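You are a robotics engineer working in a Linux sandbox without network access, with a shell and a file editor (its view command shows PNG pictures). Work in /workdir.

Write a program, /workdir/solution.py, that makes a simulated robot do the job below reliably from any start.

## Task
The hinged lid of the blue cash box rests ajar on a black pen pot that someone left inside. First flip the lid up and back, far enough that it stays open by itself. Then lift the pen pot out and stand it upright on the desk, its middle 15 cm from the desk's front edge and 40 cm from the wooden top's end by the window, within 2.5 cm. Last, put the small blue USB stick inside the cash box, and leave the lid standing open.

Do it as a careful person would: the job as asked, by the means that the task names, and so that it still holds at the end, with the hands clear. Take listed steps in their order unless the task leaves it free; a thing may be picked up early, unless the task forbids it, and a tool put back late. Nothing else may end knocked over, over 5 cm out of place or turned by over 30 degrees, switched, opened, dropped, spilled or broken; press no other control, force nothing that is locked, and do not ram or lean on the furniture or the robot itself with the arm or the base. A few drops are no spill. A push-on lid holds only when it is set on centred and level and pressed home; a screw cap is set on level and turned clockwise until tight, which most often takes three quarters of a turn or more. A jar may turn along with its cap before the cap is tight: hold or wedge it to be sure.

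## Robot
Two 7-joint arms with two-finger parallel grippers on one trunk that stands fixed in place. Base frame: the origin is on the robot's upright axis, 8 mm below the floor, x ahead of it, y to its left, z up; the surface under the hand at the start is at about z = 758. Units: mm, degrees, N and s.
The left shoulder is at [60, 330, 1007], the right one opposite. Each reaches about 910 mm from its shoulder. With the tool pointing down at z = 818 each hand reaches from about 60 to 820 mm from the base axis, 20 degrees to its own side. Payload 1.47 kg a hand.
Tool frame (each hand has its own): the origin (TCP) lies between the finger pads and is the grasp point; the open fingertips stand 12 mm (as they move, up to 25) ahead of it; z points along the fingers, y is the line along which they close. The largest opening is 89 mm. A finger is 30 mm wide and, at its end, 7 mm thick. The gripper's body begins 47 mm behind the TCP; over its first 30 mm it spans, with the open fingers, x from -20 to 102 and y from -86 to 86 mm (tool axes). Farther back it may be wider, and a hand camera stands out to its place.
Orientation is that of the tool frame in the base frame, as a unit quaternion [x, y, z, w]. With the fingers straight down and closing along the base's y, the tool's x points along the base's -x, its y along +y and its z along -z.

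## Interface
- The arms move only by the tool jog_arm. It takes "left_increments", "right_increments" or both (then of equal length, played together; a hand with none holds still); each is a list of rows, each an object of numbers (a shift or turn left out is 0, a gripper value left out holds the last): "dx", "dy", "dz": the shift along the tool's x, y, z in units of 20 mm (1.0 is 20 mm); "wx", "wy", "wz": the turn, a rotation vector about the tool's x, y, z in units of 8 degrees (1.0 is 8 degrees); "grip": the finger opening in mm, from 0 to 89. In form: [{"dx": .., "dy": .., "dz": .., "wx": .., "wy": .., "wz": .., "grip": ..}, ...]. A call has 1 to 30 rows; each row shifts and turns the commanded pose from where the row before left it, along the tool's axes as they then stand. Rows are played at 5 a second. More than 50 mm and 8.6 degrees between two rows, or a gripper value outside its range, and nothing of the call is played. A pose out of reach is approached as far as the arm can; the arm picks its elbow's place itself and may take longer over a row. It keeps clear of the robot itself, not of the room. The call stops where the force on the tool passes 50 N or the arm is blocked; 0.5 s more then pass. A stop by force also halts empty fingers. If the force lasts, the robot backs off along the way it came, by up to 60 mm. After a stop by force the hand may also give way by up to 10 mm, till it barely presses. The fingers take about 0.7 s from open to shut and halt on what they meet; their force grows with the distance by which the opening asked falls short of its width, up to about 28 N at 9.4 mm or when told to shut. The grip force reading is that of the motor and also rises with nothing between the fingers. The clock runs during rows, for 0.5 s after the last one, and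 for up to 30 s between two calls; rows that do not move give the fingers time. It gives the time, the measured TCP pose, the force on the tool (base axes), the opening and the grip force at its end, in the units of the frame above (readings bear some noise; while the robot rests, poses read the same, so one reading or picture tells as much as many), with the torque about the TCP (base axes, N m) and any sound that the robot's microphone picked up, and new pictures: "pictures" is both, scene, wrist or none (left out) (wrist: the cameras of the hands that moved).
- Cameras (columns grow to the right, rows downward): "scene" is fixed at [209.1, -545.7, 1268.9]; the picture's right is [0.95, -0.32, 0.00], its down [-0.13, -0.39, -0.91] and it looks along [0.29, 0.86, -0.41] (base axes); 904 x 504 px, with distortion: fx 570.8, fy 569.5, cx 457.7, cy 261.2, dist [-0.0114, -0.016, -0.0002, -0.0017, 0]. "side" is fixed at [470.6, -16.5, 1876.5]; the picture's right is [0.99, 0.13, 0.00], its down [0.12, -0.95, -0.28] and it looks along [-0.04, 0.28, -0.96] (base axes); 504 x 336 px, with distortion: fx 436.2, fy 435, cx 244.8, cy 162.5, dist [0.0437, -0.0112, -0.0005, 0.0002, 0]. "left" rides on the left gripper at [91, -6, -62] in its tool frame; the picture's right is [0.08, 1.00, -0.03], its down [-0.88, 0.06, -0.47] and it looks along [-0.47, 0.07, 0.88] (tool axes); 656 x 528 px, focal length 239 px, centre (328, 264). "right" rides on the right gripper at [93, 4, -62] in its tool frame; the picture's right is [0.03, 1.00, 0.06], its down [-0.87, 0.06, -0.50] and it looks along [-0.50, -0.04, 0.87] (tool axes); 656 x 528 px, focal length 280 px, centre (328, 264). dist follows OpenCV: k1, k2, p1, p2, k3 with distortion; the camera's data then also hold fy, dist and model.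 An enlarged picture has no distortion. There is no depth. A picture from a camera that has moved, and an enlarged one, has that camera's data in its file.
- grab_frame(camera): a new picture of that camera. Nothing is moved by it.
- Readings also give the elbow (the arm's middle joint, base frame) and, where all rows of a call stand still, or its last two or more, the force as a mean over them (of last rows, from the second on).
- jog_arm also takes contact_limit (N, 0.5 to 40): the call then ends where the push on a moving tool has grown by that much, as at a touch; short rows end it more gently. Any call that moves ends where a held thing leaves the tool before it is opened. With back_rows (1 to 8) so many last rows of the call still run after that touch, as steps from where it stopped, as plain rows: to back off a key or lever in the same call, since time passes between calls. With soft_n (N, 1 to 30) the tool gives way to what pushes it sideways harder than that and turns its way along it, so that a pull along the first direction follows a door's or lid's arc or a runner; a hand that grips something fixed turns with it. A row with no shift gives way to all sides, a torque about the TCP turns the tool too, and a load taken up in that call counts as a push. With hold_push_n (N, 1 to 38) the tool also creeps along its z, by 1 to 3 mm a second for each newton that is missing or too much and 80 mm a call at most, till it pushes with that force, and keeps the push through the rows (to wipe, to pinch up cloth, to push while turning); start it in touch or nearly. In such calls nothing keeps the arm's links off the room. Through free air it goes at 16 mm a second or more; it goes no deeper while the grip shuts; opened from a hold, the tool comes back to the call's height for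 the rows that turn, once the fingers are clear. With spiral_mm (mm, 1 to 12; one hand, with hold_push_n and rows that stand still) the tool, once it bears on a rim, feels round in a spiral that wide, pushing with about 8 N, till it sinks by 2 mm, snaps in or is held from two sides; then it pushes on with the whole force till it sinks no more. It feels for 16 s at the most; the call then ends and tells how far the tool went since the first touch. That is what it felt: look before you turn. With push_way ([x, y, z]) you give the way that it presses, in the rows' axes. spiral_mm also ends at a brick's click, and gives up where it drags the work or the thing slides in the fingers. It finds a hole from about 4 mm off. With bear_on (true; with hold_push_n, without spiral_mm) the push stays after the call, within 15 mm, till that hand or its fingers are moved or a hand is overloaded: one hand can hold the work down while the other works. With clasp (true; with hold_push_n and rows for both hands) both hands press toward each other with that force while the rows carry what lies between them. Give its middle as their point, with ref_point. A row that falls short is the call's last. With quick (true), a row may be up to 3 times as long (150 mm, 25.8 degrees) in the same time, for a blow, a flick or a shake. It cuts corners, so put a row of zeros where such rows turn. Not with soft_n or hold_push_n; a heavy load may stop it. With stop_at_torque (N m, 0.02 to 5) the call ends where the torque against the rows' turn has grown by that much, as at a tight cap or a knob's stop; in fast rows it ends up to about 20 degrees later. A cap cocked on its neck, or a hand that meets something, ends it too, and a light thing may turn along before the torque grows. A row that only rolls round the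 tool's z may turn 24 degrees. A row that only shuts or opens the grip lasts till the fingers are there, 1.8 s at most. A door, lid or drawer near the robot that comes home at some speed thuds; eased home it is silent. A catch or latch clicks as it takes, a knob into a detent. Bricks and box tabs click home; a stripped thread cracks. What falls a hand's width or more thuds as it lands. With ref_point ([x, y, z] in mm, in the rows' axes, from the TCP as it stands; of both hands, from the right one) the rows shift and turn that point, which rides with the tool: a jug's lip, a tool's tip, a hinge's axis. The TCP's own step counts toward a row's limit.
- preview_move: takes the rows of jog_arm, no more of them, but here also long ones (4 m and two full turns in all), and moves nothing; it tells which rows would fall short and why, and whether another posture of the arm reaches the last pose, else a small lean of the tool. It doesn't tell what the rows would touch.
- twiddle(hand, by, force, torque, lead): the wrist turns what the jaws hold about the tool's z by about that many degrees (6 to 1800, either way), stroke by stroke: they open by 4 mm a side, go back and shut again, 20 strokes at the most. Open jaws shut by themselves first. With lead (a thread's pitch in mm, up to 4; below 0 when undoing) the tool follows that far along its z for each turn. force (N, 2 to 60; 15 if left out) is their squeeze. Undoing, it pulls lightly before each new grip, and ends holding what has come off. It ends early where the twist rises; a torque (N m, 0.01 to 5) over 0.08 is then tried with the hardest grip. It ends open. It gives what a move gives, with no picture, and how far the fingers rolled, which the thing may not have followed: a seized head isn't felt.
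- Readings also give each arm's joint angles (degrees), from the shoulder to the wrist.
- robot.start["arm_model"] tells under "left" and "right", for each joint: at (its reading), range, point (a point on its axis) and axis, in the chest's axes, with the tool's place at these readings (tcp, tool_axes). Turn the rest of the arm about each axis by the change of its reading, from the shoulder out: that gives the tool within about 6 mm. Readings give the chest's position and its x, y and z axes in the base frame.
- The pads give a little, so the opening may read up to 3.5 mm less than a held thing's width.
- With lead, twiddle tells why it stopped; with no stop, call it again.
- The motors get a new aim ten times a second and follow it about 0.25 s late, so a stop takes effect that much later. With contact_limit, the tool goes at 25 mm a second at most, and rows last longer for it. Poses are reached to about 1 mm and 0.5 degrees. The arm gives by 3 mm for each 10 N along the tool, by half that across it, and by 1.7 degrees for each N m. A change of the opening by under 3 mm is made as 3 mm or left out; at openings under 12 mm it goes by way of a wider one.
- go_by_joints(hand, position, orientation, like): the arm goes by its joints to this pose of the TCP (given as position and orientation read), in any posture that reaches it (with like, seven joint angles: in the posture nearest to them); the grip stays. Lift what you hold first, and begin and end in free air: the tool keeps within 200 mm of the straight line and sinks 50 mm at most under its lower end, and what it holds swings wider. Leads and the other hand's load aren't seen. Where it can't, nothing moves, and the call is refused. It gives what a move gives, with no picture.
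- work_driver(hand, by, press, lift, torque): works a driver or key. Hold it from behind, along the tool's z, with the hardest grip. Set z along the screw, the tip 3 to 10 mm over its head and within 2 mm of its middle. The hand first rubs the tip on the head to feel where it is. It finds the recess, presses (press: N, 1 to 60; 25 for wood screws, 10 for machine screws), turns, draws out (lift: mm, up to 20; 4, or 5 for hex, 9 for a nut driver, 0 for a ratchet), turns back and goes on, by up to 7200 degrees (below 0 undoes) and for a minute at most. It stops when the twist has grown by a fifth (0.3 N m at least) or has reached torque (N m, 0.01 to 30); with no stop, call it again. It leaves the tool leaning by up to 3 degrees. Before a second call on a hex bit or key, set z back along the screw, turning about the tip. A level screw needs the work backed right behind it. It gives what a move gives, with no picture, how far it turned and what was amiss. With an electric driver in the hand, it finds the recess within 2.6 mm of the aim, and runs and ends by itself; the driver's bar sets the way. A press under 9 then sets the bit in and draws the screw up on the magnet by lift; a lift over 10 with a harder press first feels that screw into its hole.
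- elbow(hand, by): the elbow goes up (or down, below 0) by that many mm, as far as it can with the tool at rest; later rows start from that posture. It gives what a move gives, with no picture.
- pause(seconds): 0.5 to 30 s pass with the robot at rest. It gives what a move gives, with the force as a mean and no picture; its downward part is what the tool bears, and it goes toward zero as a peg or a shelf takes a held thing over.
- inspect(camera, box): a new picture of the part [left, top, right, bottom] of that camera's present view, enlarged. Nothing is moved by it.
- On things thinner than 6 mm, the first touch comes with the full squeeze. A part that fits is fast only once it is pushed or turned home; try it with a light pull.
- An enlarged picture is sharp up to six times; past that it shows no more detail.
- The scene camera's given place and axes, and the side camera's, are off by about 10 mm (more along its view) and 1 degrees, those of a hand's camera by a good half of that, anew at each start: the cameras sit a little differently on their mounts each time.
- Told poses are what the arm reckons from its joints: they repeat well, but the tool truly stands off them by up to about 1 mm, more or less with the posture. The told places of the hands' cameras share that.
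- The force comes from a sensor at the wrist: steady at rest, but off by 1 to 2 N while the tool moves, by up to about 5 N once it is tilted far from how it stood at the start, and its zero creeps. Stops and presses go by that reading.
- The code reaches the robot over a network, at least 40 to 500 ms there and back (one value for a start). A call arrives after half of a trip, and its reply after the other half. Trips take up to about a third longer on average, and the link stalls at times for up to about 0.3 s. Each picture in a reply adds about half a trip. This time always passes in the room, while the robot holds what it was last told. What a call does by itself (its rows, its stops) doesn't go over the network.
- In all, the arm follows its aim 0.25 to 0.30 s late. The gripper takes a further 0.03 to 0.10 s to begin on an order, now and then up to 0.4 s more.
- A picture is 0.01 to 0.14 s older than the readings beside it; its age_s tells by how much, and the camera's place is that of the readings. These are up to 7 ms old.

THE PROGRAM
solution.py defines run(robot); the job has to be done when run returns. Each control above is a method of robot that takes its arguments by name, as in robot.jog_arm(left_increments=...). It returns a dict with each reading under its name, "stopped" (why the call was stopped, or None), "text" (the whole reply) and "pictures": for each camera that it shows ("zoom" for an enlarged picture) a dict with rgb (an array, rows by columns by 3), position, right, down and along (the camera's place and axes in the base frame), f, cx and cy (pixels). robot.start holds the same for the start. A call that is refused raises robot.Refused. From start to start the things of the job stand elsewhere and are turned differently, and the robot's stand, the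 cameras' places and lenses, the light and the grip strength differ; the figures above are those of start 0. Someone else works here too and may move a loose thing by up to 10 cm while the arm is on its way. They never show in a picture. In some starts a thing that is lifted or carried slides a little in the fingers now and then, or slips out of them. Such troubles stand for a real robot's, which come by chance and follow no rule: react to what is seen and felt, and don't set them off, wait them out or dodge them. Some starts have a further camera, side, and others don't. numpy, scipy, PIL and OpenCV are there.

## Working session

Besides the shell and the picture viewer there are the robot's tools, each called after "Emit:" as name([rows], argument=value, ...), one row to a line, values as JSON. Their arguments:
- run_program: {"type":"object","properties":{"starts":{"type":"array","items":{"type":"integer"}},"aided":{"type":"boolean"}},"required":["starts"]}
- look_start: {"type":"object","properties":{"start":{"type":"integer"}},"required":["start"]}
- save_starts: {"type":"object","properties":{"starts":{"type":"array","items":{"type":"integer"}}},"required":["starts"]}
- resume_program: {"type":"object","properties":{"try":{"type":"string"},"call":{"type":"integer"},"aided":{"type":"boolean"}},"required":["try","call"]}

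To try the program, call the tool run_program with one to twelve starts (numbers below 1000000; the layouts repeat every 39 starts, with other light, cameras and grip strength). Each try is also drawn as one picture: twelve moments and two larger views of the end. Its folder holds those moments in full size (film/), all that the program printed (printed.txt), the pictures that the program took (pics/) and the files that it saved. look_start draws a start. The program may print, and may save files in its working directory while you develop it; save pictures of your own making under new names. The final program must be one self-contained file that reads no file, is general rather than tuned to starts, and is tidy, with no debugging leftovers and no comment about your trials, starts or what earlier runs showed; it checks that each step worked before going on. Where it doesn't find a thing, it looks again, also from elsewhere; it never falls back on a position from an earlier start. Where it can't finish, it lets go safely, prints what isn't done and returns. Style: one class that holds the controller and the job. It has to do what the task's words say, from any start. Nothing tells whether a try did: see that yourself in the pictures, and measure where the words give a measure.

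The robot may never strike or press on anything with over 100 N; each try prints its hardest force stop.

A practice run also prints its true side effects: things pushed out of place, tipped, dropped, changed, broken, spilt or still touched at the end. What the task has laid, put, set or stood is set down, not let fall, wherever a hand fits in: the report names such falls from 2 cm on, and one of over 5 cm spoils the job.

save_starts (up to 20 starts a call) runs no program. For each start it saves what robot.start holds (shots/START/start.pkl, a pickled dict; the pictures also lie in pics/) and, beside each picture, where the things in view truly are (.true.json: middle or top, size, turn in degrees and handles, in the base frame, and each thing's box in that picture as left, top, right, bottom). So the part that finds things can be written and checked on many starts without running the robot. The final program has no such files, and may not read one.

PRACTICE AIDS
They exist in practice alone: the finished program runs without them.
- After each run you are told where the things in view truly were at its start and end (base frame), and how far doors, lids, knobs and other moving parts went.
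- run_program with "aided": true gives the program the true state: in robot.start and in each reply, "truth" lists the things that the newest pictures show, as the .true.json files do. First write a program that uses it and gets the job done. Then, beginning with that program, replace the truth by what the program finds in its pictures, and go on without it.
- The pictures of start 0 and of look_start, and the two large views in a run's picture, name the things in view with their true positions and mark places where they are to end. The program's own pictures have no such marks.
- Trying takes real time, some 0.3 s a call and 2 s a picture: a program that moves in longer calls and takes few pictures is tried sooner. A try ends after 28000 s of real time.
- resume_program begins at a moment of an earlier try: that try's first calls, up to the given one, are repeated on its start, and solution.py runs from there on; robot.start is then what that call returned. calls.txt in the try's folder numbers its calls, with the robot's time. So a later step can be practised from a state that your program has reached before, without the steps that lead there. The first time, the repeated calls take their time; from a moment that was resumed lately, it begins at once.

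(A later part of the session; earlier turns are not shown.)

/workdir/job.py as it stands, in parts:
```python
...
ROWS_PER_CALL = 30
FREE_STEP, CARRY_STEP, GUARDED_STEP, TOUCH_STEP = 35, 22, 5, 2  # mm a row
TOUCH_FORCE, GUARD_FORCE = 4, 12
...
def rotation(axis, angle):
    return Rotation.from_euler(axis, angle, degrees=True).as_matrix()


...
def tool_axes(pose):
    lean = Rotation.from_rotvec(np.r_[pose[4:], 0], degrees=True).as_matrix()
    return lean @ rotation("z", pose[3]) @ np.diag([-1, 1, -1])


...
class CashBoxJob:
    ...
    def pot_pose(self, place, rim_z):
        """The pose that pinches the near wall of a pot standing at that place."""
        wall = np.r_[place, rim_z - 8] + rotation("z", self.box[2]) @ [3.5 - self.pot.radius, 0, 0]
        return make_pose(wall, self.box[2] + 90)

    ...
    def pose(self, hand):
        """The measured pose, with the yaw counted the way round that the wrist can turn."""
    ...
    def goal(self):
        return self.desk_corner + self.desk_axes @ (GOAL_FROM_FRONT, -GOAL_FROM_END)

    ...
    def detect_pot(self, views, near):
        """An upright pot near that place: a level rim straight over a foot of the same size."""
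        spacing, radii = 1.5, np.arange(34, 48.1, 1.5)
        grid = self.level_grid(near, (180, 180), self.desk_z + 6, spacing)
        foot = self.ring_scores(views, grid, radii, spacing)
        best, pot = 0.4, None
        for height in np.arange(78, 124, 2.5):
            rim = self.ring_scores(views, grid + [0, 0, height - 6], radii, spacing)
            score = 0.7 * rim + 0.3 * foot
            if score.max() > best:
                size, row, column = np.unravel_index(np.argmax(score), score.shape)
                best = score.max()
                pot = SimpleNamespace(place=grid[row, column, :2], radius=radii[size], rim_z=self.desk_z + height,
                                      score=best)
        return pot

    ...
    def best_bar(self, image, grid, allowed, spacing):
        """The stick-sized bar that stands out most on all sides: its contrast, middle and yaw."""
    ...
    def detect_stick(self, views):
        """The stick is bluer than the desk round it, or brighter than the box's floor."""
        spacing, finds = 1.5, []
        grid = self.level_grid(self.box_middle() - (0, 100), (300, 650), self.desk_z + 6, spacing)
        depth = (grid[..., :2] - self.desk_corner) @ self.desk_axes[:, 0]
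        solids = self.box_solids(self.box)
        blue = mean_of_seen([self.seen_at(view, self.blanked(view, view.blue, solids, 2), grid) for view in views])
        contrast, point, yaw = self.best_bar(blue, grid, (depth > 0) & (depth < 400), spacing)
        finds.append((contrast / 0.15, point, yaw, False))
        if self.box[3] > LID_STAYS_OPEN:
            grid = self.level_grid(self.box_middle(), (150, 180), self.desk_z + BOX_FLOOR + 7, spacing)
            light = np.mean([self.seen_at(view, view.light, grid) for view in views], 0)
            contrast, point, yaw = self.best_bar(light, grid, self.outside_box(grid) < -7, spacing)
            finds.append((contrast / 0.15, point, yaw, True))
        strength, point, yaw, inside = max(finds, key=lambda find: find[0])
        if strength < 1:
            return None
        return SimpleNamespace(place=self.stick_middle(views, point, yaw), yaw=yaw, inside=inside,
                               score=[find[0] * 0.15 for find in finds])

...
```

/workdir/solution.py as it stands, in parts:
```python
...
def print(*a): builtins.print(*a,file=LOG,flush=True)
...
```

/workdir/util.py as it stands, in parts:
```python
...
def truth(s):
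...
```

```bash
cd /workdir && cat off.py util.py vt.py; ls runs; cat base.py
```

```text
import sys,time,importlib
from util import *
import job
from types import SimpleNamespace as NS
np.set_printoptions(suppress=True,precision=1,linewidth=200)
def mk(run):
    V=pickle.load(open(run+'/views.pkl','rb')); J=job.CashBoxJob(NS(start={})); out=[]
    for v in V:
        h=v['hand']; v['rgb']=cv2.imdecode(v['png'],1)
        J.state={h+'_position':v['tool'][0],h+'_orientation':Rot.from_matrix(v['tool'][1]).as_quat(),h+'_gripper_width':v['width']}
        w=J.make_view(h,{'pictures':{h:v}}); w.tag=v['tag']; w.truth=v.get('truth'); out.append(w)
    return J,out
if __name__=='__main__':
  for run in sys.argv[1:]:
    s=int(run.split('start')[1]); T=truth(s); J,V=mk(run); t=time.time(); tag=lambda *a:[v for v in V if v.tag in a]
    sh=[]; fb=J.fit_box
    def f(*a): r=fb(*a); sh.append(round(float(r[0]),2)); return r
    J.fit_box=f
    m=J.rough_box_place(V[:2]); J.calibrate(V[:12]); [J.prepare(v) for v in V]
    J.measure_box(V[:11]); lid=T['cash box lid']; o=[s,'rough',m-J.box_middle(),'box',J.box[:4]-np.r_[lid['pivot'][:2],T['yaw'],lid['now']],round(J.box[4],3)]
    o+=['goal',J.measure_desk(V[:11]) and J.goal()-T['goal'][:2]]
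    def st(vs):
        k=J.detect_stick(vs); u=vs[0].truth['usb stick']; return k and '%s %.0f %s'%(k.place-u['centre'][:2],(k.yaw-u['yaw']+90)%180-90,np.round(np.array(k.score)*100))
    o+=['st',st(V[:11])]
    J.measure_box(tag('p1','p2')); o+=['lid',round(J.box[3],1),sh]
    def pt(vs):
        u=vs[0].truth['pen pot']; k=J.detect_pot(vs,np.array(u['centre'][:2])+20); return k and '%s %.2f'%(np.r_[k.place-u['centre'][:2],k.radius-u['size'][0]/2,k.rim_z-u['foot_top_z'][1]],k.score)
    o+=['\n   pot',pt(tag('p2')),pt(tag('p7','p8')),'st',st(tag('u1')[:1]),tag('u6') and st(tag('u6')),round(time.time()-t)]
    print(*o,flush=True)
import json,glob,pickle,numpy as np,cv2
from scipy.spatial.transform import Rotation as Rot
def rz(a): return Rot.from_euler('z',a,degrees=True).as_matrix()
def truth(s):
    T={}
    for f in glob.glob(f'shots/{s%39}/pics/*.true.json'):
        for t in json.load(open(f))['things']:
            if t['name']=='cash box' and 'top' in t: continue
            T[t['name']]=t
    a=T['cash box lid']; h=np.array(a['handles'][0]); p=np.array(a['pivot']); k=np.array(T['cash box key']['handles'][0])
    T['yaw']=np.degrees(np.arctan2(p[1]-k[1],p[0]-k[0]))
    d=T['left desk end']; T['dyaw']=d['yaw']+90; T['z']=d['top'][2]
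    T['goal']=np.array(d['top'])+rz(T['dyaw'])@[-120,-146,0]
    return T
def start(s): return pickle.load(open(f'shots/{s}/start.pkl','rb'))
def load(f):
    d=json.load(open(f[:-4]+'.json')); d={k:(np.array(v) if isinstance(v,list) else v) for k,v in d.items()}; d['rgb']=cv2.imread(f)[:,:,::-1].copy(); return d
def ray(p,u,v): 
    d=p['right']*(u-p['cx'])/p['f']+p['down']*(v-p['cy'])/p['f']+p['along']; return d/np.linalg.norm(d)
def tri(obs):
    A=0;b=0
    for p,u,v in obs:
        d=ray(p,u,v); M=np.eye(3)-np.outer(d,d); A=A+M; b=b+M@p['position']
    return np.linalg.solve(A,b)
def proj(p,X):
    X=np.atleast_2d(X)-p['position']; z=X@p['along']; return np.c_[X@p['right']/z*p['f']+p['cx'],X@p['down']/z*p['f']+p['cy']]
import sys,pickle,cv2,numpy as np
cols=int(sys.argv[1]); sc=float(sys.argv[2]); ims=[]
for a in sys.argv[3:]:
    if '/' in a: V=pickle.load(open(a+'/views.pkl','rb')); continue
    for v in V:
        if v['tag']==a:
            im=cv2.resize(cv2.imdecode(v['png'],1)[:,:,::-1].copy(),None,fx=sc,fy=sc,interpolation=cv2.INTER_AREA); cv2.putText(im,a,(3,14),0,0.5,(0,255,255),1); ims.append(im)
while len(ims)%cols: ims.append(ims[0]*0)
cv2.imwrite('viz/t.png',np.vstack([np.hstack(ims[i:i+cols]) for i in range(0,len(ims),cols)]))
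003_start0
004_start1
004_start8
005_start10
005_start12
005_start13
005_start14
005_start16
005_start2
005_start24
005_start35
005_start4
005_start5
005_start6
005_start7
import numpy as np, cv2, pickle
from scipy.spatial.transform import Rotation as Rot
DOWN=np.diag([-1.,1.,-1.])
def rz(a): return Rot.from_euler('z',a,degrees=True).as_matrix()
def ry(a): return Rot.from_euler('y',a,degrees=True).as_matrix()
def rx(a): return Rot.from_euler('x',a,degrees=True).as_matrix()
class B:
    def __init__(s,robot):
        s.r=robot; s.st=robot.start; s.T={}; s.upd(robot.start); s.n=0
    def upd(s,rep):
        if 'left_position' in rep: s.st=rep
        for t in rep.get('truth',[]) if isinstance(rep.get('truth',[]),list) else rep['truth']['things']:
            s.T.setdefault(t['name'],{}).update(t)
        return rep
    def pose(s,h): return np.array(s.st[h+'_position']),Rot.from_quat(s.st[h+'_orientation']).as_matrix()
    def rows(s,h,way,step=35,turn=7,grip=None):
        p,R=s.pose(h); out=[]
        for q,Q in way:
            q=np.array(q,float); Q=R if Q is None else Q
            w=Rot.from_matrix(R.T@Q).as_rotvec(degrees=True)
            n=max(1,int(np.ceil(max(np.linalg.norm(q-p)/step,np.linalg.norm(w)/turn))))
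            dR=Rot.from_rotvec(w/n,degrees=True).as_matrix(); d=(q-p)/n
            for i in range(n):
                l=R.T@d/20; ww=w/n/8
                row=dict(dx=float(l[0]),dy=float(l[1]),dz=float(l[2]),wx=float(ww[0]),wy=float(ww[1]),wz=float(ww[2]))
                if grip is not None: row['grip']=grip
                out.append(row); R=R@dR
            p=q
        return out
    def go(s,h,way,step=35,turn=7,grip=None,pictures=None,**k):
        rows=s.rows(h,way,step,turn,grip)
        for i in range(0,len(rows),30):
            kk=dict(k)
            if pictures and i+30>=len(rows): kk['pictures']=pictures
            rep=s.upd(s.r.jog_arm(**{h+'_increments':rows[i:i+30]},**kk))
            if rep['stopped']: break
        p,R=s.pose(h); Q=way[-1][1]
        print(h,'t',rep['time_s'],'at',p,'err',(p-way[-1][0]).round(1),None if Q is None else round(np.degrees(Rot.from_matrix(R.T@Q).magnitude()),1),'F',rep[h+'_ft_force'],'w',rep[h+'_gripper_width'],'J',rep[h+'_joint angles'],rep['stopped'],rep.get('sound'))
        return rep
```

```bash
cd /workdir && python3 - <<'E'
s=open('job.py').read()
s=s.replace("best, pot = 0.4, None","best, pot = 0.48, None")
s=s.replace("np.r_[place, rim_z - 8]","np.r_[place, rim_z - 3]")
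s=s.replace("finds.append((contrast / 0.15, point, yaw, True))","finds.append((contrast / 0.12, point, yaw, True))")
s=s.replace("""        contrast, point, yaw = self.best_bar(blue, grid, (depth > 0) & (depth < 400), spacing)
""","""        contrast, point, yaw = self.best_bar(np.where(depth > 4, blue, np.nan), grid, (depth > 0) & (depth < 400), spacing)
""")
s=s.replace("FREE_STEP, CARRY_STEP, GUARDED_STEP, TOUCH_STEP = 35, 22, 5, 2","FREE_STEP, CARRY_STEP, TOUCH_STEP = 35, 22, 2")
open('job.py','w').write(s)
E
cat > tail.py <<'E'

# ---- development only
import pickle, time, traceback
np.set_printoptions(suppress=True, precision=1, linewidth=250)
class Spy:
    def __init__(s, r):
        s.r=r; s.start=r.start; s.Refused=r.Refused; s.f=open('log.txt','w'); s.T={}; s.n=0; s.upd(r.start)
    def log(s,*a): print(*a,file=s.f,flush=True)
    def upd(s,rep):
        t=rep.get('truth') or []
        for x in (t if isinstance(t,list) else t['things']): s.T[x['name']]={**s.T.get(x['name'],{}),**x}
    def __getattr__(s,name):
        def call(**k):
            s.n+=1; rep=getattr(s.r,name)(**k); s.upd(rep)
            if name in('jog_arm','elbow','go_by_joints'):
                h='left' if 'left_increments' in k or k.get('hand')=='left' else 'right'
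                s.log(f' #{s.n}',name[0],h[0],len(k.get(h+'_increments',[])),k.get('contact_limit',''),'t',rep['time_s'],np.array(rep[h+'_position']),'F',np.array(rep[h+'_ft_force']),'w',rep[h+'_gripper_width'],'J',np.round(rep[h+'_joint angles']).astype(int),'ez',round(rep[h+'_elbow'][2]),rep['stopped'] or '',rep.get('heard') or '')
            elif name=='preview_move': s.log(f' #{s.n} preview',rep['text'][:160])
            return rep
        return call
class Dev(CashBoxJob):
    V=[]
    def make_view(s,hand,reply):
        v=super().make_view(hand,reply); p={k:x for k,x in v.picture.items() if k!='rgb'}
        s.V.append(dict(p,png=cv2.imencode('.png',v.picture['rgb'])[1],tool=(v.pose[:3],tool_axes(v.pose)),hand=hand,tag='v%d'%len(s.V),width=v.opening,truth=dict(s.robot.T)))
        s.robot.log('  view',len(s.V)-1,hand,v.pose)
        return v
def short(x):
    if isinstance(x,SimpleNamespace): return {k:(np.round(v,2).tolist() if isinstance(v,(np.ndarray,float,list)) else v) for k,v in vars(x).items()}
    return x
def wrap(name):
    f=getattr(CashBoxJob,name)
    def g(s,*a,**k):
        L=s.robot.log; T=s.robot.T; t=time.process_time(); L('>',name)
        try: r=f(s,*a,**k)
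        except Exception: L(traceback.format_exc()); raise
        e=''
        if name=='detect_pot' and r and 'pen pot' in T: u=T['pen pot']; e=np.r_[r.place-u['centre'][:2],r.radius-u['size'][0]/2,r.rim_z-u['foot_top_z'][1]]
        if name=='detect_stick' and r and 'usb stick' in T: u=T['usb stick']; e=np.r_[(r.place-u['centre'][:2])@rotation('z',u['yaw'])[:2,:2],(r.yaw-u['yaw']+90)%180-90]
        if name=='measure_box':
            e=s.box
            if 'cash box lid' in T and s.box is not None: u=T['cash box lid']; e=(s.box,s.box[:2]-u['pivot'][:2],u['now'])
        if name=='calibrate': e=(s.desk_z,T.get('left desk end',{}).get('top'),s.mounts)
        if name=='measure_desk' and r: e=s.goal()
        L('<',name,short(r),'ERR',e,'cpu %.1f'%(time.process_time()-t)); return r
    setattr(Dev,name,g)
for n in 'survey open_lid swing_lid move_pot grip_pot carry_pot stow_stick grip_stick carry_stick confirm let_go plan_stick_grasp calibrate measure_desk measure_box detect_pot detect_stick set_down'.split()+globals().get('MORE',[]):
    if hasattr(CashBoxJob,n): wrap(n)
def run(robot):
    Dev.V=[]
    try: Dev(Spy(robot)).run()
    finally: pickle.dump(Dev.V,open('views.pkl','wb'))
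E
cat job.py tail.py > solution.py; python3 -c "import solution"; python3 off.py runs/005_start35 runs/005_start13
```

```text
35 rough [ -8.6 -11.7] box [-0.6  0.3  0.1  0.4] 1.0 goal [-0.8  2.7] st [-1.3  3.9] -1 [32.] lid 105.9 [0.95, 0.91] 
   pot [ 2.   2.   1.5 -4.8] 0.62 [ 0.5 -1.   1.5 -3.3] 0.85 st [-1.7  4.2] -0 [35.  9.] [-1.9  1.6] 2 [ 7. 22.] 8
13 rough [-2.5 10. ] box [-1.4  0.1 -0.2  0.2] 0.996 goal [1.4 0.8] st [0.2 8.3] -1 [29.] lid 106.1 [0.94, 0.95] 
   pot [ 0.5 -1.   2.  -1.8] 0.65 [ 2.   0.5  2.  -2.8] 1.01 st [0.8 3.2] 0 [30.  0.] [-0.9 -2.4] -4 [ 6. 33.] 8
```

Emit:
run_program(starts=[4,1,5], aided=true)

```text
start 4: the program ran to its end; ended at 193 s after 99 calls; force stops 0; side effects: none; picture: runs/006_start4/film.png
truly, at the start (base frame, mm): cash box lid middle [491.0, 87.0, 859.0], turned to 19.4 degrees (shut 0.0, open 105.0); pen pot middle [442.0, 97.0, 812.0], turned -102.0 degrees; left desk end top [601.0, 527.0, 755.0], turned -91.0 degrees; usb stick middle [482.0, -338.0, 759.0], turned -136.0 degrees; cash box key middle [378.0, 110.0, 788.0], turned to 0.0 degrees (shut 0.0, open 90.0)
truly, at the end (base frame, mm): cash box lid middle [608.0, 62.0, 889.0], turned to 105.0 degrees (shut 0.0, open 105.0); pen pot middle [480.0, 381.0, 808.0], turned -101.0 degrees; left desk end top [601.0, 527.0, 755.0], turned -91.0 degrees; usb stick middle [466.0, 66.0, 763.0], turned -102.0 degrees; cash box top [481.0, 89.0, 759.0], turned -102.0 degrees; grey stapler lever middle [416.0, -671.0, 799.0], turned to -0.0 degrees (shut 0.0, open 10.0); grey stapler middle [410.0, -666.0, 771.0], turned -129.0 degrees
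truly, parts that move: cash box lid turns from 0 (shut) to 105 (open) degrees: 19.4 at the start, 19.4 to 105 on the way, 105 at the end; cash box key turns from 0 (shut) to 90 (open) degrees: 0 at the start, 0 to 0 on the way, 0 at the end; grey stapler release button slides from 0 (shut) to 3 (open) mm: -0 at the start, -0 to -0 on the way, -0 at the end; grey stapler lever turns from 0 (shut) to 10 (open) degrees: -0 at the start, -0 to -0 on the way, -0 at the end; grey stapler magazine turns from 0 (shut) to 6 (open) degrees: 0 at the start, 0 to 0 on the way, 0 at the end; drawer key turns from 0 (shut) to 90 (open) degrees: 0 at the start, 0 to 0 on the way, 0 at the end; top drawer slides from 0 (shut) to 350 (open) mm: 0 at the start, 0 to 0 on the way, 0 at the end
Done: the lid stands open, the pen pot is on its place, the stick is in the box.

start 1: the program ran to its end; ended at 180 s after 99 calls; force stops 0; side effects: none; picture: runs/006_start1/film.png
truly, at the start (base frame, mm): cash box lid middle [467.0, -88.0, 853.0], turned to 19.8 degrees (shut 0.0, open 105.0); pen pot middle [424.0, -85.0, 803.0], turned -94.0 degrees; left desk end top [570.0, 364.0, 748.0], turned -91.0 degrees; usb stick middle [437.0, -316.0, 752.0], turned -91.0 degrees; cash box top [457.0, -87.0, 751.0], turned -94.0 degrees; cash box key middle [352.0, -80.0, 780.0], turned to 0.0 degrees (shut 0.0, open 90.0); cash box middle [457.0, -87.0, 774.0], turned -94.0 degrees
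truly, at the end (base frame, mm): cash box lid middle [587.0, -96.0, 882.0], turned to 105.0 degrees (shut 0.0, open 105.0); pen pot middle [446.0, 219.0, 799.0], turned -94.0 degrees; left desk end top [570.0, 364.0, 748.0], turned -91.0 degrees; usb stick middle [447.0, -119.0, 756.0], turned -94.0 degrees; cash box top [457.0, -87.0, 752.0], turned -94.0 degrees; cash box key middle [352.0, -80.0, 780.0], turned to 0.0 degrees (shut 0.0, open 90.0); order form bottom sheet middle [663.0, -447.0, 748.0], its own corners [[563.0, -367.0, 748.0], [554.0, -515.0, 748.0], [763.0, -527.0, 748.0], [772.0, -380.0, 748.0]], 100% lying open; order form top sheet middle [666.0, -443.0, 748.0], its own corners [[568.0, -360.0, 748.0], [555.0, -508.0, 748.0], [764.0, -526.0, 748.0], [777.0, -379.0, 748.0]], 100% lying open; cash box middle [457.0, -87.0, 774.0], turned -94.0 degrees
truly, parts that move: cash box lid turns from 0 (shut) to 105 (open) degrees: 19.8 at the start, 19.8 to 105 on the way, 105 at the end; cash box key turns from 0 (shut) to 90 (open) degrees: 0 at the start, 0 to 0 on the way, 0 at the end; drawer key turns from 0 (shut) to 90 (open) degrees: 0 at the start, 0 to 0 on the way, 0 at the end; desk lamp switch slides from 0 (shut) to 2 (open) mm: -0 at the start, -0 to -0 on the way, -0 at the end; top drawer slides from 0 (shut) to 350 (open) mm: 0 at the start, 0 to 0 on the way, 0 at the end
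Done: the lid stands open, the pen pot is on its place, the stick is in the box.

start 5: the program ran to its end; ended at 184 s after 98 calls; force stops 0; side effects: none; picture: runs/006_start5/film.png
truly, at the start (base frame, mm): cash box lid middle [387.0, 62.0, 855.0], turned to 17.9 degrees (shut 0.0, open 105.0); pen pot middle [345.0, 60.0, 808.0], turned -87.0 degrees; left desk end top [451.0, 506.0, 753.0], turned -86.0 degrees; usb stick middle [377.0, -105.0, 757.0], turned 5.0 degrees; cash box top [378.0, 62.0, 757.0], turned -87.0 degrees; cash box key middle [273.0, 56.0, 786.0], turned to 0.0 degrees (shut 0.0, open 90.0); cash box middle [378.0, 62.0, 779.0], turned -87.0 degrees
truly, at the end (base frame, mm): cash box lid middle [508.0, 70.0, 887.0], turned to 105.0 degrees (shut 0.0, open 105.0); pen pot middle [338.0, 354.0, 804.0], turned -85.0 degrees; left desk end top [451.0, 506.0, 753.0], turned -86.0 degrees; usb stick middle [372.0, 35.0, 761.0], turned 3.0 degrees; cash box top [378.0, 62.0, 757.0], turned -86.0 degrees; grey stapler lever middle [379.0, -602.0, 797.0], turned to -0.0 degrees (shut 0.0, open 10.0); grey stapler magazine middle [370.0, -596.0, 784.0], turned to 0.0 degrees (shut 0.0, open 6.0); grey stapler release button middle [314.0, -560.0, 768.0], slid to -0.0 (shut 0.0, open 3.0); grey stapler tray middle [383.0, -604.0, 780.0], slid to 0.2 (shut 0.0, open 82.0); grey stapler middle [373.0, -598.0, 769.0], turned -123.0 degrees; order form bottom sheet middle [608.0, -295.0, 753.0], its own corners [[501.0, -223.0, 753.0], [504.0, -371.0, 753.0], [714.0, -367.0, 753.0], [711.0, -219.0, 753.0]], 100% lying open; order form top sheet middle [610.0, -291.0, 753.0], its own corners [[506.0, -216.0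, 753.0], [505.0, -364.0, 753.0], [715.0, -366.0, 753.0], [716.0, -218.0, 753.0]], 100% lying open; delivery note middle [628.0, -490.0, 753.0], its own corners [[513.0, -433.0, 753.0], [535.0, -579.0, 753.0], [742.0, -548.0, 753.0], [720.0, -401.0, 753.0]], 100% lying open
truly, parts that move: cash box lid turns from 0 (shut) to 105 (open) degrees: 17.9 at the start, 17.9 to 105 on the way, 105 at the end; cash box key turns from 0 (shut) to 90 (open) degrees: 0 at the start, 0 to 0 on the way, 0 at the end; grey stapler release button slides from 0 (shut) to 3 (open) mm: -0 at the start, -0 to -0 on the way, -0 at the end; grey stapler lever turns from 0 (shut) to 10 (open) degrees: -0 at the start, -0 to -0 on the way, -0 at the end; grey stapler magazine turns from 0 (shut) to 6 (open) degrees: 0 at the start, 0 to 0 on the way, 0 at the end; grey stapler tray slides from 0 (shut) to 82 (open) mm: 0.2 at the start, 0.2 to 0.2 on the way, 0.2 at the end; top drawer slides from 0 (shut) to 350 (open) mm: 0 at the start, 0 to 0 on the way, 0 at the end
Done: the lid stands open, the pen pot is on its place, the stick is in the box.
```

```bash
cd /workdir && cut -c1-230 runs/006_start5/log.txt
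```

```text
> survey
  view 0 left [ 331.8  208.5 1196.4    0.     0.     0. ]
  view 1 right [ 375.8 -109.5 1171.    -0.     0.     0. ]
 #1 j l 9  t 2.6 [ 399.5  380.4 1094.5] F [0.1 0.1 0.2] w 88.7 J [ 44 -35 -37 120 -20  90 -97] ez 1270  
 #2 j r 5  t 4.5 [ 319.9  -85.3 1034.6] F [-0.1  0.2 -0.2] w 88.7 J [  49  -24   -5  129   -2   75 -110] ez 1296  
 #3 j r 3  t 5.8 [ 320.1  -84.9 1035.1] F [ 0.   0.3 -0.1] w 88.7 J [  49  -24   -5  129   -2   75 -110] ez 1296  
  view 2 right [ 320.1  -84.9 1035.1  -25.1    0.1   -0.2]
 #5 j r 6  t 7.9 [ 380.2 -185.3  984.7] F [-0.1  0.1  0. ] w 88.7 J [  39  -35  -10  149  -16   54 -106] ez 1277  
 #6 j r 3  t 9.2 [ 380.  -185.   984.9] F [0.  0.1 0. ] w 88.7 J [  39  -35  -10  149  -16   54 -106] ez 1277  
  view 3 right [ 380.  -185.   984.9  -35.1    0.   -14.7]
 #8 j r 20  t 14.1 [ 420.5 -254.6 1035. ] F [-0.2  0.5  0.2] w 88.7 J [  5 -39   8 147   1  50  -3] ez 1267  
 #9 j r 3  t 15.4 [ 420.3 -254.7 1035. ] F [-0.2  0.1 -0.1] w 88.7 J [  5 -39   8 147   1  50  -3] ez 1267  
  view 4 right [ 420.3 -254.7 1035.  -164.9    0.   -22.2]
 #11 j r 14  t 19.2 [ 410.4 -184.9 1054.6] F [ 0.1 -0.1 -0.3] w 88.7 J [ 30 -25 -16 129  13  71 -78] ez 1294  
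 #12 j r 3  t 20.5 [ 410.3 -184.9 1054.6] F [ 0.1  0.1 -0.3] w 88.7 J [ 30 -25 -16 129  13  71 -78] ez 1294  
  view 5 right [ 410.3 -184.9 1054.6  -90.1   19.8    0.4]
 #14 j r 6  t 22.9 [ 398.9 -380.6 1095.1] F [-0.2  0.2 -0.3] w 88.7 J [  24  -29  -24  120  -11   87 -107] ez 1286  
 #15 j l 8  t 25.2 [ 340.7  114.3 1034.8] F [ 0.4 -0.3  0.5] w 88.7 J [  66  -27  -23  129  -10   76 -107] ez 1290  
 #16 j l 3  t 26.5 [ 340.8  114.2 1034.8] F [ 0.3 -0.1  0.3] w 88.7 J [  66  -27  -23  129  -10   76 -108] ez 1290  
  view 6 left [ 340.8  114.2 1034.8   25.    -0.1   -0.1]
 #18 j l 11  t 29.7 [ 381.    75.4 1054.2] F [-0.3 -0.2 -0.4] w 88.7 J [ 56 -25 -23 130   9  61 -59] ez 1292  
 #19 j l 3  t 30.9 [ 381.    75.5 1054.3] F [ 0.1 -0.5 -0.1] w 88.7 J [ 56 -25 -23 130   9  61 -59] ez 1292  
  view 7 left [ 381.    75.5 1054.3   90.2  -21.9   -0.2]
 #21 j l 15  t 34.9 [ 379.6  135.3 1034.8] F [ 0.3 -0.8  0.7] w 88.7 J [ 28 -35   9 143  -9  54  35] ez 1276  
 #22 j l 3  t 36.2 [ 379.5  135.  1035. ] F [ 0.3 -0.5  0.6] w 88.7 J [ 28 -35   9 143  -9  54  35] ez 1276  
  view 8 left [ 379.5  135.  1035.   174.7   -0.1  -22.1]
 #24 j l 14  t 39.9 [ 377.4  535.4 1034.7] F [ 0.3 -0.7  0.2] w 88.7 J [ 42 -42 -55 123 -33  86 -92] ez 1244  
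 #25 j l 3  t 41.2 [ 377.3  535.2 1034.6] F [ 0.3 -0.6  0.4] w 88.7 J [ 42 -42 -55 123 -33  86 -92] ez 1245  
  view 9 left [ 377.3  535.2 1034.6   90.3   -0.1    0.2]
> calibrate
< calibrate None ERR (np.float64(753.8063038692892), [451.0, 506.0, 753.0], {'left': array([ -9.2,  -1.8, -11.5,   0.5,   0.3,  -0.5]), 'right': array([-1.1, -0.7,  5.4, -0.6, -0.2,  0.5])}) cpu 1.5
> measure_box
< measure_box True ERR (array([462.6,  67.3,   3.4,  18.4,   1. ]), array([-1.4,  0.3]), 17.9) cpu 0.2
> measure_desk
< measure_desk True ERR [340.  354.7] cpu 0.0
> detect_stick
< detect_stick {'place': [362.75, -104.78], 'yaw': 4.83, 'inside': False, 'score': [0.3499999940395355]} ERR [-14.2   1.5  -0.2] cpu 1.7
< survey None ERR  cpu 3.8
> open_lid
> swing_lid
 #27 j r 14  t 48.5 [240.9 -27.9 971.6] F [-0.2  0.4 -0.2] w 88.7 J [ 30 -41  38 151   2  50 -31] ez 1256  
 #28 j r 1  t 49.9 [240.9 -27.9 972.9] F [ 0.3  0.2 -0.2] w 60.0 J [ 30 -41  38 151   2  50 -32] ez 1256  
 #29 preview every row is in reach
 #30 j r 4  t 51.6 [285.4 -25.2 905.5] F [ 0.2  0.4 -0.1] w 60.0 J [  7 -48  70 163 -10  19  -7] ez 1216  
 #31 j r 2 6 t 54.2 [321.2 -23.  876. ] F [-0.1  0.  -0.1] w 60.0 J [-10 -46  81 162 -13   8  -5] ez 1215  
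 #32 j r 28 12 t 64.8 [519.6  -9.9 979.2] F [-0.3  0.4  0.1] w 38.0 J [ -2  14  42 103 -18  59 -46] ez 1281  
 #33 j r 2  t 66.1 [519.8 -10.  979.3] F [-0.2  0.1 -0.1] w 60.0 J [ -2  14  42 103 -18  59 -46] ez 1281  
 #34 j r 2  t 67.4 [519.8 -10.  979.4] F [-0.2  0.   0. ] w 88.7 J [ -2  14  42 103 -18  59 -46] ez 1281  
 #35 j r 2 12 t 70.1 [ 512.   -11.  1027.9] F [0.  0.2 0. ] w 88.7 J [ -2  11  43  99 -14  66 -48] ez 1287  
< swing_lid None ERR  cpu 0.0
 #36 j r 9  t 72.6 [ 368.7   62.5 1033.7] F [0.1 0.2 0. ] w 88.7 J [  2   7  53 101  -6  76 -89] ez 1294  
 #37 j r 3  t 73.9 [ 369.1   62.4 1033.9] F [-0.1  0.2  0.2] w 88.7 J [  2   7  53 101  -6  76 -89] ez 1294  
  view 10 right [ 369.1   62.4 1033.9  -35.4   -0.1    0.3]
 #39 j r 7  t 76.2 [ 379.3  -27.4 1033.6] F [-0.5  0.3 -0.1] w 88.7 J [-10 -12  49 114  10  74 -55] ez 1301  
 #40 j r 3  t 77.5 [ 379.3  -27.2 1033.9] F [ 0.   0.4 -0.1] w 88.7 J [-10 -12  49 114  10  74 -55] ez 1301  
  view 11 right [ 379.3  -27.2 1033.9  -89.7    0.2    0. ]
> measure_box
< measure_box True ERR (array([464.3,  67.6,   3.8, 105.4,   1. ]), array([0.3, 0.6]), 105.0) cpu 0.1
< open_lid None ERR  cpu 0.2
> move_pot
 #42 j r 11  t 80.7 [ 398.7 -379.9 1093.8] F [ 0.2 -0.6 -0.1] w 88.7 J [ -16  -26    6  121    3   85 -121] ez 1293  
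 #43 j l 14  t 85.0 [ 370.9   62.6 1033.9] F [-0.1 -0.9  0.3] w 88.7 J [ 76 -16 -31 120  -8  74 -97] ez 1301  
 #44 j l 3  t 87.1 [ 370.6   61.8 1034.1] F [-0.1 -0.5  0.4] w 88.7 J [ 76 -16 -31 120  -8  74 -97] ez 1301  
  view 12 left [ 370.6   61.8 1034.1   35.3   -0.2   -0.1]
 #46 j l 7  t 89.5 [ 380.2  151.6 1033.6] F [ 0.  -1.1  0.5] w 88.7 J [ 62 -25 -27 127 -12  75 -50] ez 1292  
 #47 j l 3  t 90.8 [ 380.4  151.8 1033.6] F [ 0.1 -0.6  0.3] w 88.7 J [ 62 -25 -27 127 -12  76 -50] ez 1292  
  view 13 left [ 380.4  151.8 1033.6   89.8   -0.1   -0.1]
> detect_pot
< detect_pot {'place': [344.41, 60.6], 'radius': 41.5, 'rim_z': 854.31, 'score': np.float32(0.62165016)} ERR [-0.6  0.6  2.  -3.7] cpu 0.9
> grip_pot
 #49 j l 8  t 94.4 [306.9  58.8 902. ] F [-0.2 -0.7  0.7] w 88.7 J [ 67 -15 -18 143  -6  52 -33] ez 1303  
 #50 j l 1  t 95.8 [306.5  58.2 901.3] F [ 0.3 -0.7  0.5] w 36.5 J [ 67 -16 -19 144  -6  51 -34] ez 1303  
 #51 j l 2 6 t 98.5 [306.6  58.9 850.1] F [ 0.  -0.6  0.4] w 36.5 J [ 67  -9 -19 148  -5  41 -35] ez 1304  
 #52 j l 2  t 100.0 [306.7  58.7 851.2] F [ 0.2 -0.7  0.3] w 6.8 J [ 66  -9 -19 148  -5  41 -35] ez 1304  
< grip_pot True ERR  cpu 0.0
> carry_pot
 #53 j l 21  t 104.9 [302.6 351.2 872. ] F [ 0.3 -0.9 -0.8] w 6.8 J [ 37 -54 -44 166 -38  64 -60] ez 1212  
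> set_down
 #54 j l 17 3 t 108.7 [302.2 351.5 847.3] F [ 0.1 -0.3  0.6] w 6.8 J [ 36 -50 -47 168 -41  58 -60] ez 1223 stopped in row 16 (left hand): the force on the tool changed by as much as was asked; the commanded pose now lies on the ro
 #55 j l 2  t 110.0 [302.2 351.5 847.2] F [-0.1 -0.6  0.3] w 26.4 J [ 36 -50 -47 168 -41  58 -60] ez 1223  
 #56 j l 5  t 112.5 [302.  351.1 896.2] F [ 0.2 -0.8  0.3] w 26.4 J [ 36 -56 -40 163 -35  69 -61] ez 1205  
< set_down True ERR  cpu 0.0
< carry_pot [339.9 353.6] ERR  cpu 0.0
 #57 j l 12  t 116.4 [ 330.3  353.2 1035.4] F [ 0.  -0.9  0.2] w 26.4 J [  60  -61  -39  138  -34   96 -110] ez 1183  
 #58 j l 3  t 118.7 [ 330.3  353.2 1035.4] F [ 0.1 -0.8  0.3] w 88.7 J [  60  -61  -39  138  -34   96 -110] ez 1183  
  view 14 left [ 330.3  353.2 1035.4   34.7    0.     0. ]
 #60 j l 7  t 121.2 [ 339.5  444.3 1033.4] F [ 0.2 -0.5  0. ] w 88.7 J [ 42 -54 -42 135 -33  91 -76] ez 1210  
 #61 j l 3  t 122.5 [ 339.6  443.8 1033.4] F [ 0.1 -0.7  0.3] w 88.7 J [ 42 -54 -42 135 -33  91 -76] ez 1210  
  view 15 left [ 339.6  443.8 1033.4   90.     0.2    0. ]
> detect_pot
< detect_pot {'place': [338.42, 353.59], 'radius': 41.5, 'rim_z': 851.81, 'score': np.float32(0.78156143)} ERR [ 0.4 -0.4  2.  -2.2] cpu 0.8
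< move_pot None ERR  cpu 1.9
> stow_stick
 #63 j r 9  t 126.3 [ 352.2 -104.3 1033.5] F [0.  0.2 0.4] w 88.7 J [   4  -24   28  127   11   75 -118] ez 1293  
 #64 j r 3  t 127.6 [ 352.3 -104.7 1033.7] F [0.  0.1 0.1] w 88.7 J [   4  -25   28  127   11   75 -118] ez 1293  
  view 16 right [ 352.3 -104.7 1033.7  -35.2   -0.    -0.1]
 #66 j r 7  t 130.1 [ 363.4 -195.7 1033.9] F [ 0.   0.2 -0.1] w 88.7 J [-11 -33  27 132  15  78 -81] ez 1278  
 #67 j r 3  t 131.3 [ 363.5 -195.4 1033.9] F [-0.1  0.2 -0.1] w 88.7 J [-11 -33  27 132  15  78 -81] ez 1278  
  view 17 right [ 363.5 -195.4 1033.9  -89.6    0.2    0. ]
> detect_stick
< detect_stick {'place': [377.53, -103.34], 'yaw': 5.18, 'inside': False, 'score': [0.36000001430511475, 0.10000000149011612]} ERR [0.7 1.6 0.2] cpu 1.9
> plan_stick_grasp
 #69 preview every row is in reach
< plan_stick_grasp {'cost': 16.26, 'pose': [377.53, -103.34, 768.54, -84.82, 0.0, 0.0], 'above': [377.53, -103.34, 838.54, -84.82, 0.0, 0.0], 'opening': 82, 'width': 58, 'growth': 6.5, 'key': (True, 0, 0, 0)} ERR  cpu 0.0
> grip_stick
 #70 j r 9  t 136.2 [ 377.6 -102.7  838.7] F [-0.2  0.2 -0.2] w 88.7 J [-12  -4  47 143   5  40 -63] ez 1302  
 #71 j r 1  t 137.1 [ 377.6 -104.1  838.6] F [-0.3  0.3  0.1] w 82.1 J [-12  -4  47 144   5  39 -64] ez 1302  
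 #72 j r 2 6 t 140.3 [ 377.5 -102.4  776.7] F [-0.3  0.1  0.2] w 82.1 J [-12  10  46 145 -16  28 -47] ez 1289  
 #73 j r 7 3 t 142.3 [ 378.1 -102.9  768.3] F [-0.4  0.4  0.5] w 82.1 J [-11  12  44 145 -20  27 -45] ez 1285 stopped in row 7 (right hand): the force on the tool changed by as much as was asked; the commanded pose now lies on the
 #74 j r 1  t 143.2 [ 377.1 -103.3  774.8] F [ 0.   0.3 -0.2] w 82.1 J [-13  11  46 145 -16  28 -48] ez 1288  
 #75 j r 2  t 144.7 [ 376.6 -103.4  774.8] F [-0.4  0.2  0. ] w 56.8 J [-13  11  46 145 -16  28 -48] ez 1288  
< grip_stick True ERR  cpu 0.0
> carry_stick
 #76 j r 17  t 148.8 [371.   37.1 790.8] F [-0.5  0.4 -0.1] w 56.8 J [  4  26  47 125 -30  41 -22] ez 1253  
> set_down
 #77 j r 9 3 t 151.2 [372.4  36.9 778.8] F [-0.4  0.1  0.6] w 56.8 J [  5  28  45 124 -32  40 -22] ez 1248 stopped in row 9 (right hand): the force on the tool changed by as much as was asked; the commanded pose now lies on the ro
 #78 j r 2  t 152.5 [372.3  36.9 778.8] F [-0.3  0.2 -0.2] w 76.8 J [  5  28  45 124 -32  39 -21] ez 1248  
 #79 j r 5  t 154.2 [371.4  36.2 829. ] F [-0.5  0.2 -0.3] w 76.8 J [  0  21  52 124 -24  45 -27] ez 1269  
< set_down True ERR  cpu 0.0
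< carry_stick True ERR  cpu 0.0
 #80 j r 13  t 157.5 [ 361.3   36.7 1032.9] F [-0.4  0.  -0.2] w 76.8 J [ -8  -2  58 107   2  74 -96] ez 1301  
 #81 j r 3  t 159.1 [ 361.3   36.8 1033. ] F [-0.3  0.2 -0.2] w 88.7 J [ -8  -2  58 107   2  74 -96] ez 1301  
  view 18 right [ 361.3   36.8 1033.   -35.     0.1    0.1]
 #83 j r 7  t 161.4 [ 372.3  -54.3 1033.7] F [-0.4  0.4 -0.1] w 88.7 J [-18 -21  51 118  16  76 -63] ez 1293  
 #84 j r 3  t 162.7 [ 372.3  -53.5 1033.8] F [-0.5  0.5 -0.1] w 88.7 J [-18 -20  51 118  16  76 -63] ez 1293  
  view 19 right [ 372.3  -53.5 1033.8  -89.7    0.    -0.2]
> detect_stick
< detect_stick {'place': [370.54, 35.7], 'yaw': -5.88, 'inside': True, 'score': [0.11999999731779099, 0.33000001311302185]} ERR [-1.4  0.8 -8.9] cpu 1.8
< stow_stick None ERR  cpu 3.9
> confirm
 #86 j r 7  t 166.9 [ 370.7   61.5 1033.9] F [-0.1  0.6 -0.4] w 88.7 J [ -9  10  66 100  -9  76 -86] ez 1292  
 #87 j r 3  t 168.2 [ 370.3   61.9 1033.9] F [-0.4  0.1 -0.1] w 88.7 J [ -9  10  66 100  -9  76 -86] ez 1292  
  view 20 right [ 370.3   61.9 1033.9  -35.2   -0.4    0.1]
 #89 j r 7  t 170.6 [ 380.6  -28.9 1033.6] F [-0.3 -0.2  0. ] w 88.7 J [-20 -15  57 114  13  75 -58] ez 1298  
 #90 j r 3  t 171.8 [ 380.5  -28.2 1033.5] F [-0.3  0.3 -0.2] w 88.7 J [-20 -15  57 114  13  75 -58] ez 1298  
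  view 21 right [ 380.5  -28.2 1033.5  -89.8    0.3    0.2]
> measure_box
< measure_box True ERR (array([464.2,  67.4,   3.7, 105.5,   1. ]), array([0.2, 0.4]), 105.0) cpu 0.1
> detect_stick
< detect_stick {'place': [374.8, 36.76], 'yaw': 0.8, 'inside': True, 'score': [0.12999999523162842, 0.33000001311302185]} ERR [ 2.9  1.6 -2.2] cpu 1.9
 #92 j r 11  t 177.0 [ 399.1 -380.1 1094.1] F [-0.8  0.2  0. ] w 88.7 J [ -23  -27   11  121    5   85 -123] ez 1292  
 #93 j l 7  t 179.1 [ 329.6  354.4 1033.6] F [ 0.  -0.9  0.5] w 88.7 J [  59  -62  -39  138  -34   95 -111] ez 1183  
 #94 j l 3  t 180.4 [ 329.8  354.1 1033.3] F [-0.2 -1.   0.5] w 88.7 J [  59  -61  -39  138  -34   95 -111] ez 1183  
  view 22 left [ 329.8  354.1 1033.3   35.    -0.1   -0.1]
 #96 j l 7  t 182.8 [ 340.1  445.2 1033.7] F [-0.3 -0.8  0.1] w 88.7 J [ 42 -54 -42 134 -33  91 -77] ez 1210  
 #97 j l 3  t 184.0 [ 340.   444.9 1033.8] F [-0.3 -0.8  0.3] w 88.7 J [ 42 -54 -42 134 -33  91 -77] ez 1210  
  view 23 left [ 340.   444.9 1033.8   89.8   -0.1    0.1]
> detect_pot
< detect_pot {'place': [338.52, 353.22], 'radius': 41.5, 'rim_z': 851.81, 'score': np.float32(0.7800828)} ERR [ 0.5 -0.8  2.  -2.2] cpu 0.9
< confirm None ERR  cpu 3.0
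```

View /workdir/runs/006_start5/film.png

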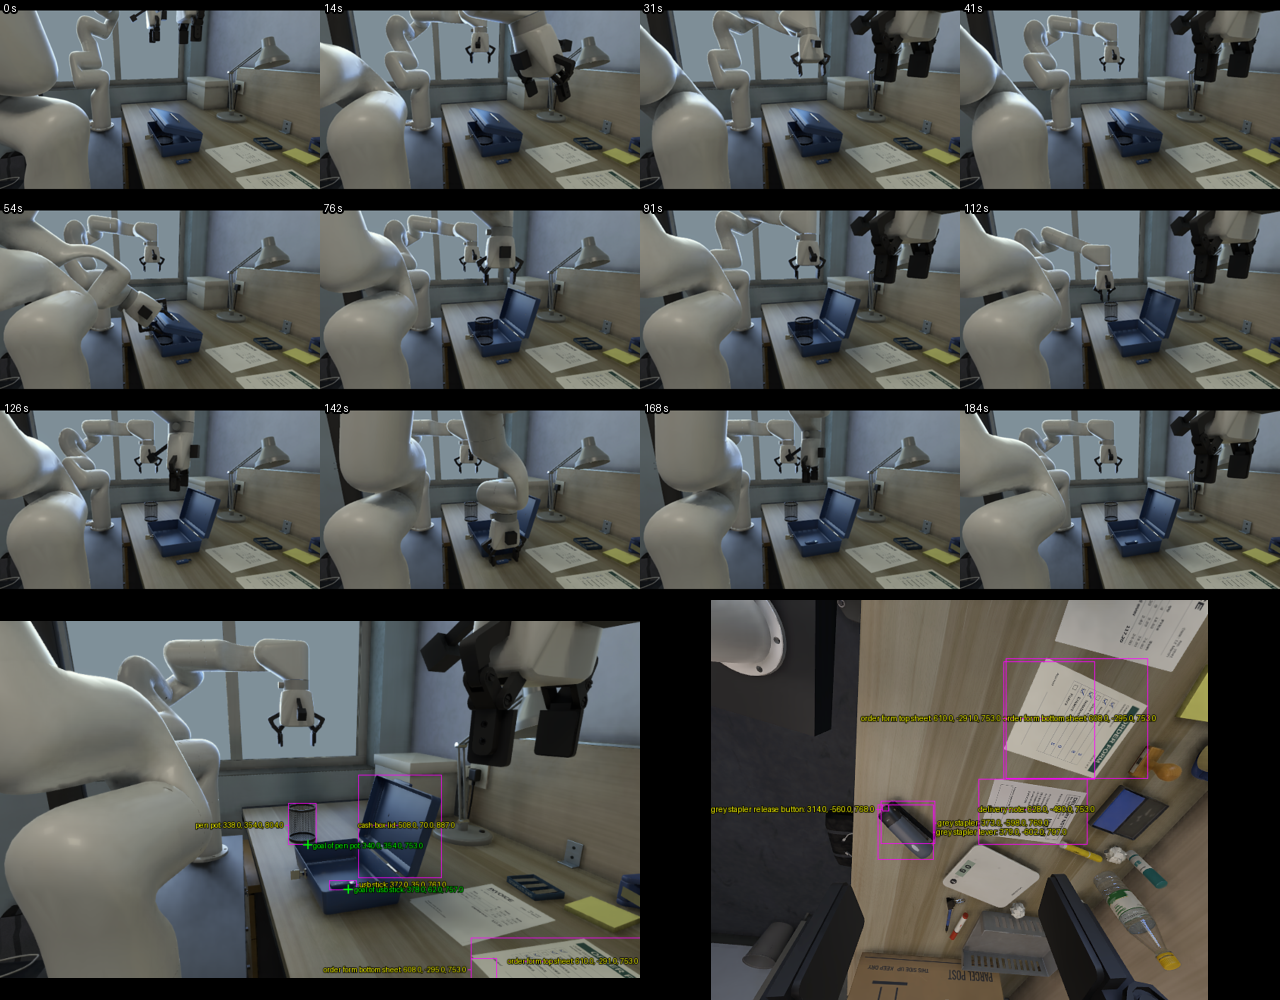

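```bash
cd /workdir && cat > summ.py <<'E'
import sys,re,glob,pickle,numpy as np
from util import truth
for run in sys.argv[1:]:
    s=int(run.rstrip('/').split('start')[1]); T=truth(s); o=[]; ez=2000; j4=0; Fm=0
    for l in open(run+'/log.txt'):
        l=l.rstrip(); nums=lambda t:[float(x) for x in re.findall(r'-?\d+\.?\d*',t.replace('float64','').replace('float32',''))]
        if l.startswith('< calibrate'): n=nums(l); o.append('z%+.1f'%(n[0]-n[3]) if n[3]>700 else 'z=%.0f'%n[0])
        elif l.startswith('< measure_box'):
            if 'True' in l: n=nums(l.split('ERR')[1].split('cpu')[0]); o.append('box(%.0f,%.0f,%.0f)'%(n[5],n[6],n[3]) if len(n)>5 else 'box%.0f'%n[3])
            else: o.append('BOXMISS')
        elif l.startswith('< measure_desk'):
            if 'True' in l: n=nums(l.split('ERR')[1]); o.append('goal(%.0f,%.0f)'%tuple(n[:2]-T['goal'][:2]))
            else: o.append('DESKMISS')
        elif l.startswith('< detect_pot') or l.startswith('< detect_stick'):
            k=l.split()[1][7:]
            if 'place' not in l: o.append(k.upper()+'MISS'); continue
            sc=nums(l.split("'score':")[1].split('}')[0]) if 'score' in l else []; e=nums(l.split('ERR')[1].split('cpu')[0])
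            o.append(k+('_in' if "'inside': True" in l else '')+'('+','.join('%.0f'%x for x in e)+')'+'/'.join('%.0f'%(100*x) for x in sc))
        elif l.startswith('< grip_') or l.startswith('< set_down'): o.append(l.split()[1]+('+' if 'True' in l else '-FAIL'))
        elif l.startswith('< plan_stick'): o.append(l.split("'key': ")[1].split('}')[0].replace(' ','') if 'key' in l else 'NOPLAN')
        elif l.startswith('> swing') or l.startswith('> let_go') or l.startswith('> right') or l.startswith('> nudge'): o.append(l[2:])
        elif l.startswith('RuntimeError') or 'Error' in l.split(':')[0]: o.append(l)
        elif re.match(r' #\d+ [jeg] ',l):
            F=nums(l.split(' F ')[1].split(']')[0]); J=nums(l.split(' J ')[1].split(']')[0]); ez=min(ez,nums(l.split(' ez ')[1])[0]); j4=max(j4,J[3]); Fm=max(Fm,np.linalg.norm(F)); n=l.split()[0]
            if l.split()[1] in 'eg': o.append(n+'ELBOW')
            if 'left the tool' in l: o.append(n+'SLIP')
            elif 'as was asked' in l: o.append(n+'t')
            elif 'stopped' in l: o.append(n+'STOP:'+l.split('stopped')[1][:90])
            if 'thud' in l: o.append('THUD')
        elif 'preview' in l and 'every row' not in l: o.append('SHORT')
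    print(s,':',*o,'| ez',ez,'J4',j4,'F %.0f'%Fm)
E
python3 summ.py runs/006_*
```

```text
1 : z+1.3 box(-2,-0,20) goal(1,-1) stick(-6,-0,0)34 swing_lid box(-0,-1,105) pot(1,0,2,-3)67 grip_pot+ #54t set_down+ pot(1,0,2,-1)83 stick(-7,-0,0)37/9 (False,0,0,0) #74t grip_stick+ #78t set_down+ stick_in(-1,-0,-1)9/24 box(-0,-0,106) stick_in(-1,-1,-0)8/24 pot(1,0,2,-1)83 | ez 1222.0 J4 149.0 F 2
4 : z+1.1 box(-1,-1,19) goal(2,-2) stick(-6,-2,-0)29 swing_lid box(0,-0,105) pot(1,-0,2,-6)67 grip_pot+ #54t set_down+ pot(1,-2,2,-2)76 stick(-1,0,-2)34/0 (False,0,0,0) #73t grip_stick+ #78t set_down+ stick_in(-2,1,18)6/26 box(0,-0,106) stick_in(-2,1,16)5/26 pot(2,-2,2,-2)76 | ez 1220.0 J4 142.0 F 3
5 : z+0.8 box(-1,0,18) goal(-1,3) stick(-14,2,-0)35 swing_lid box(0,1,105) pot(-1,1,2,-4)62 grip_pot+ #54t set_down+ pot(0,-0,2,-2)78 stick(1,2,0)36/10 (True,0,0,0) #73t grip_stick+ #77t set_down+ stick_in(-1,1,-9)12/33 box(0,0,106) stick_in(3,2,-2)13/33 pot(0,-1,2,-2)78 | ez 1183.0 J4 168.0 F 1
```

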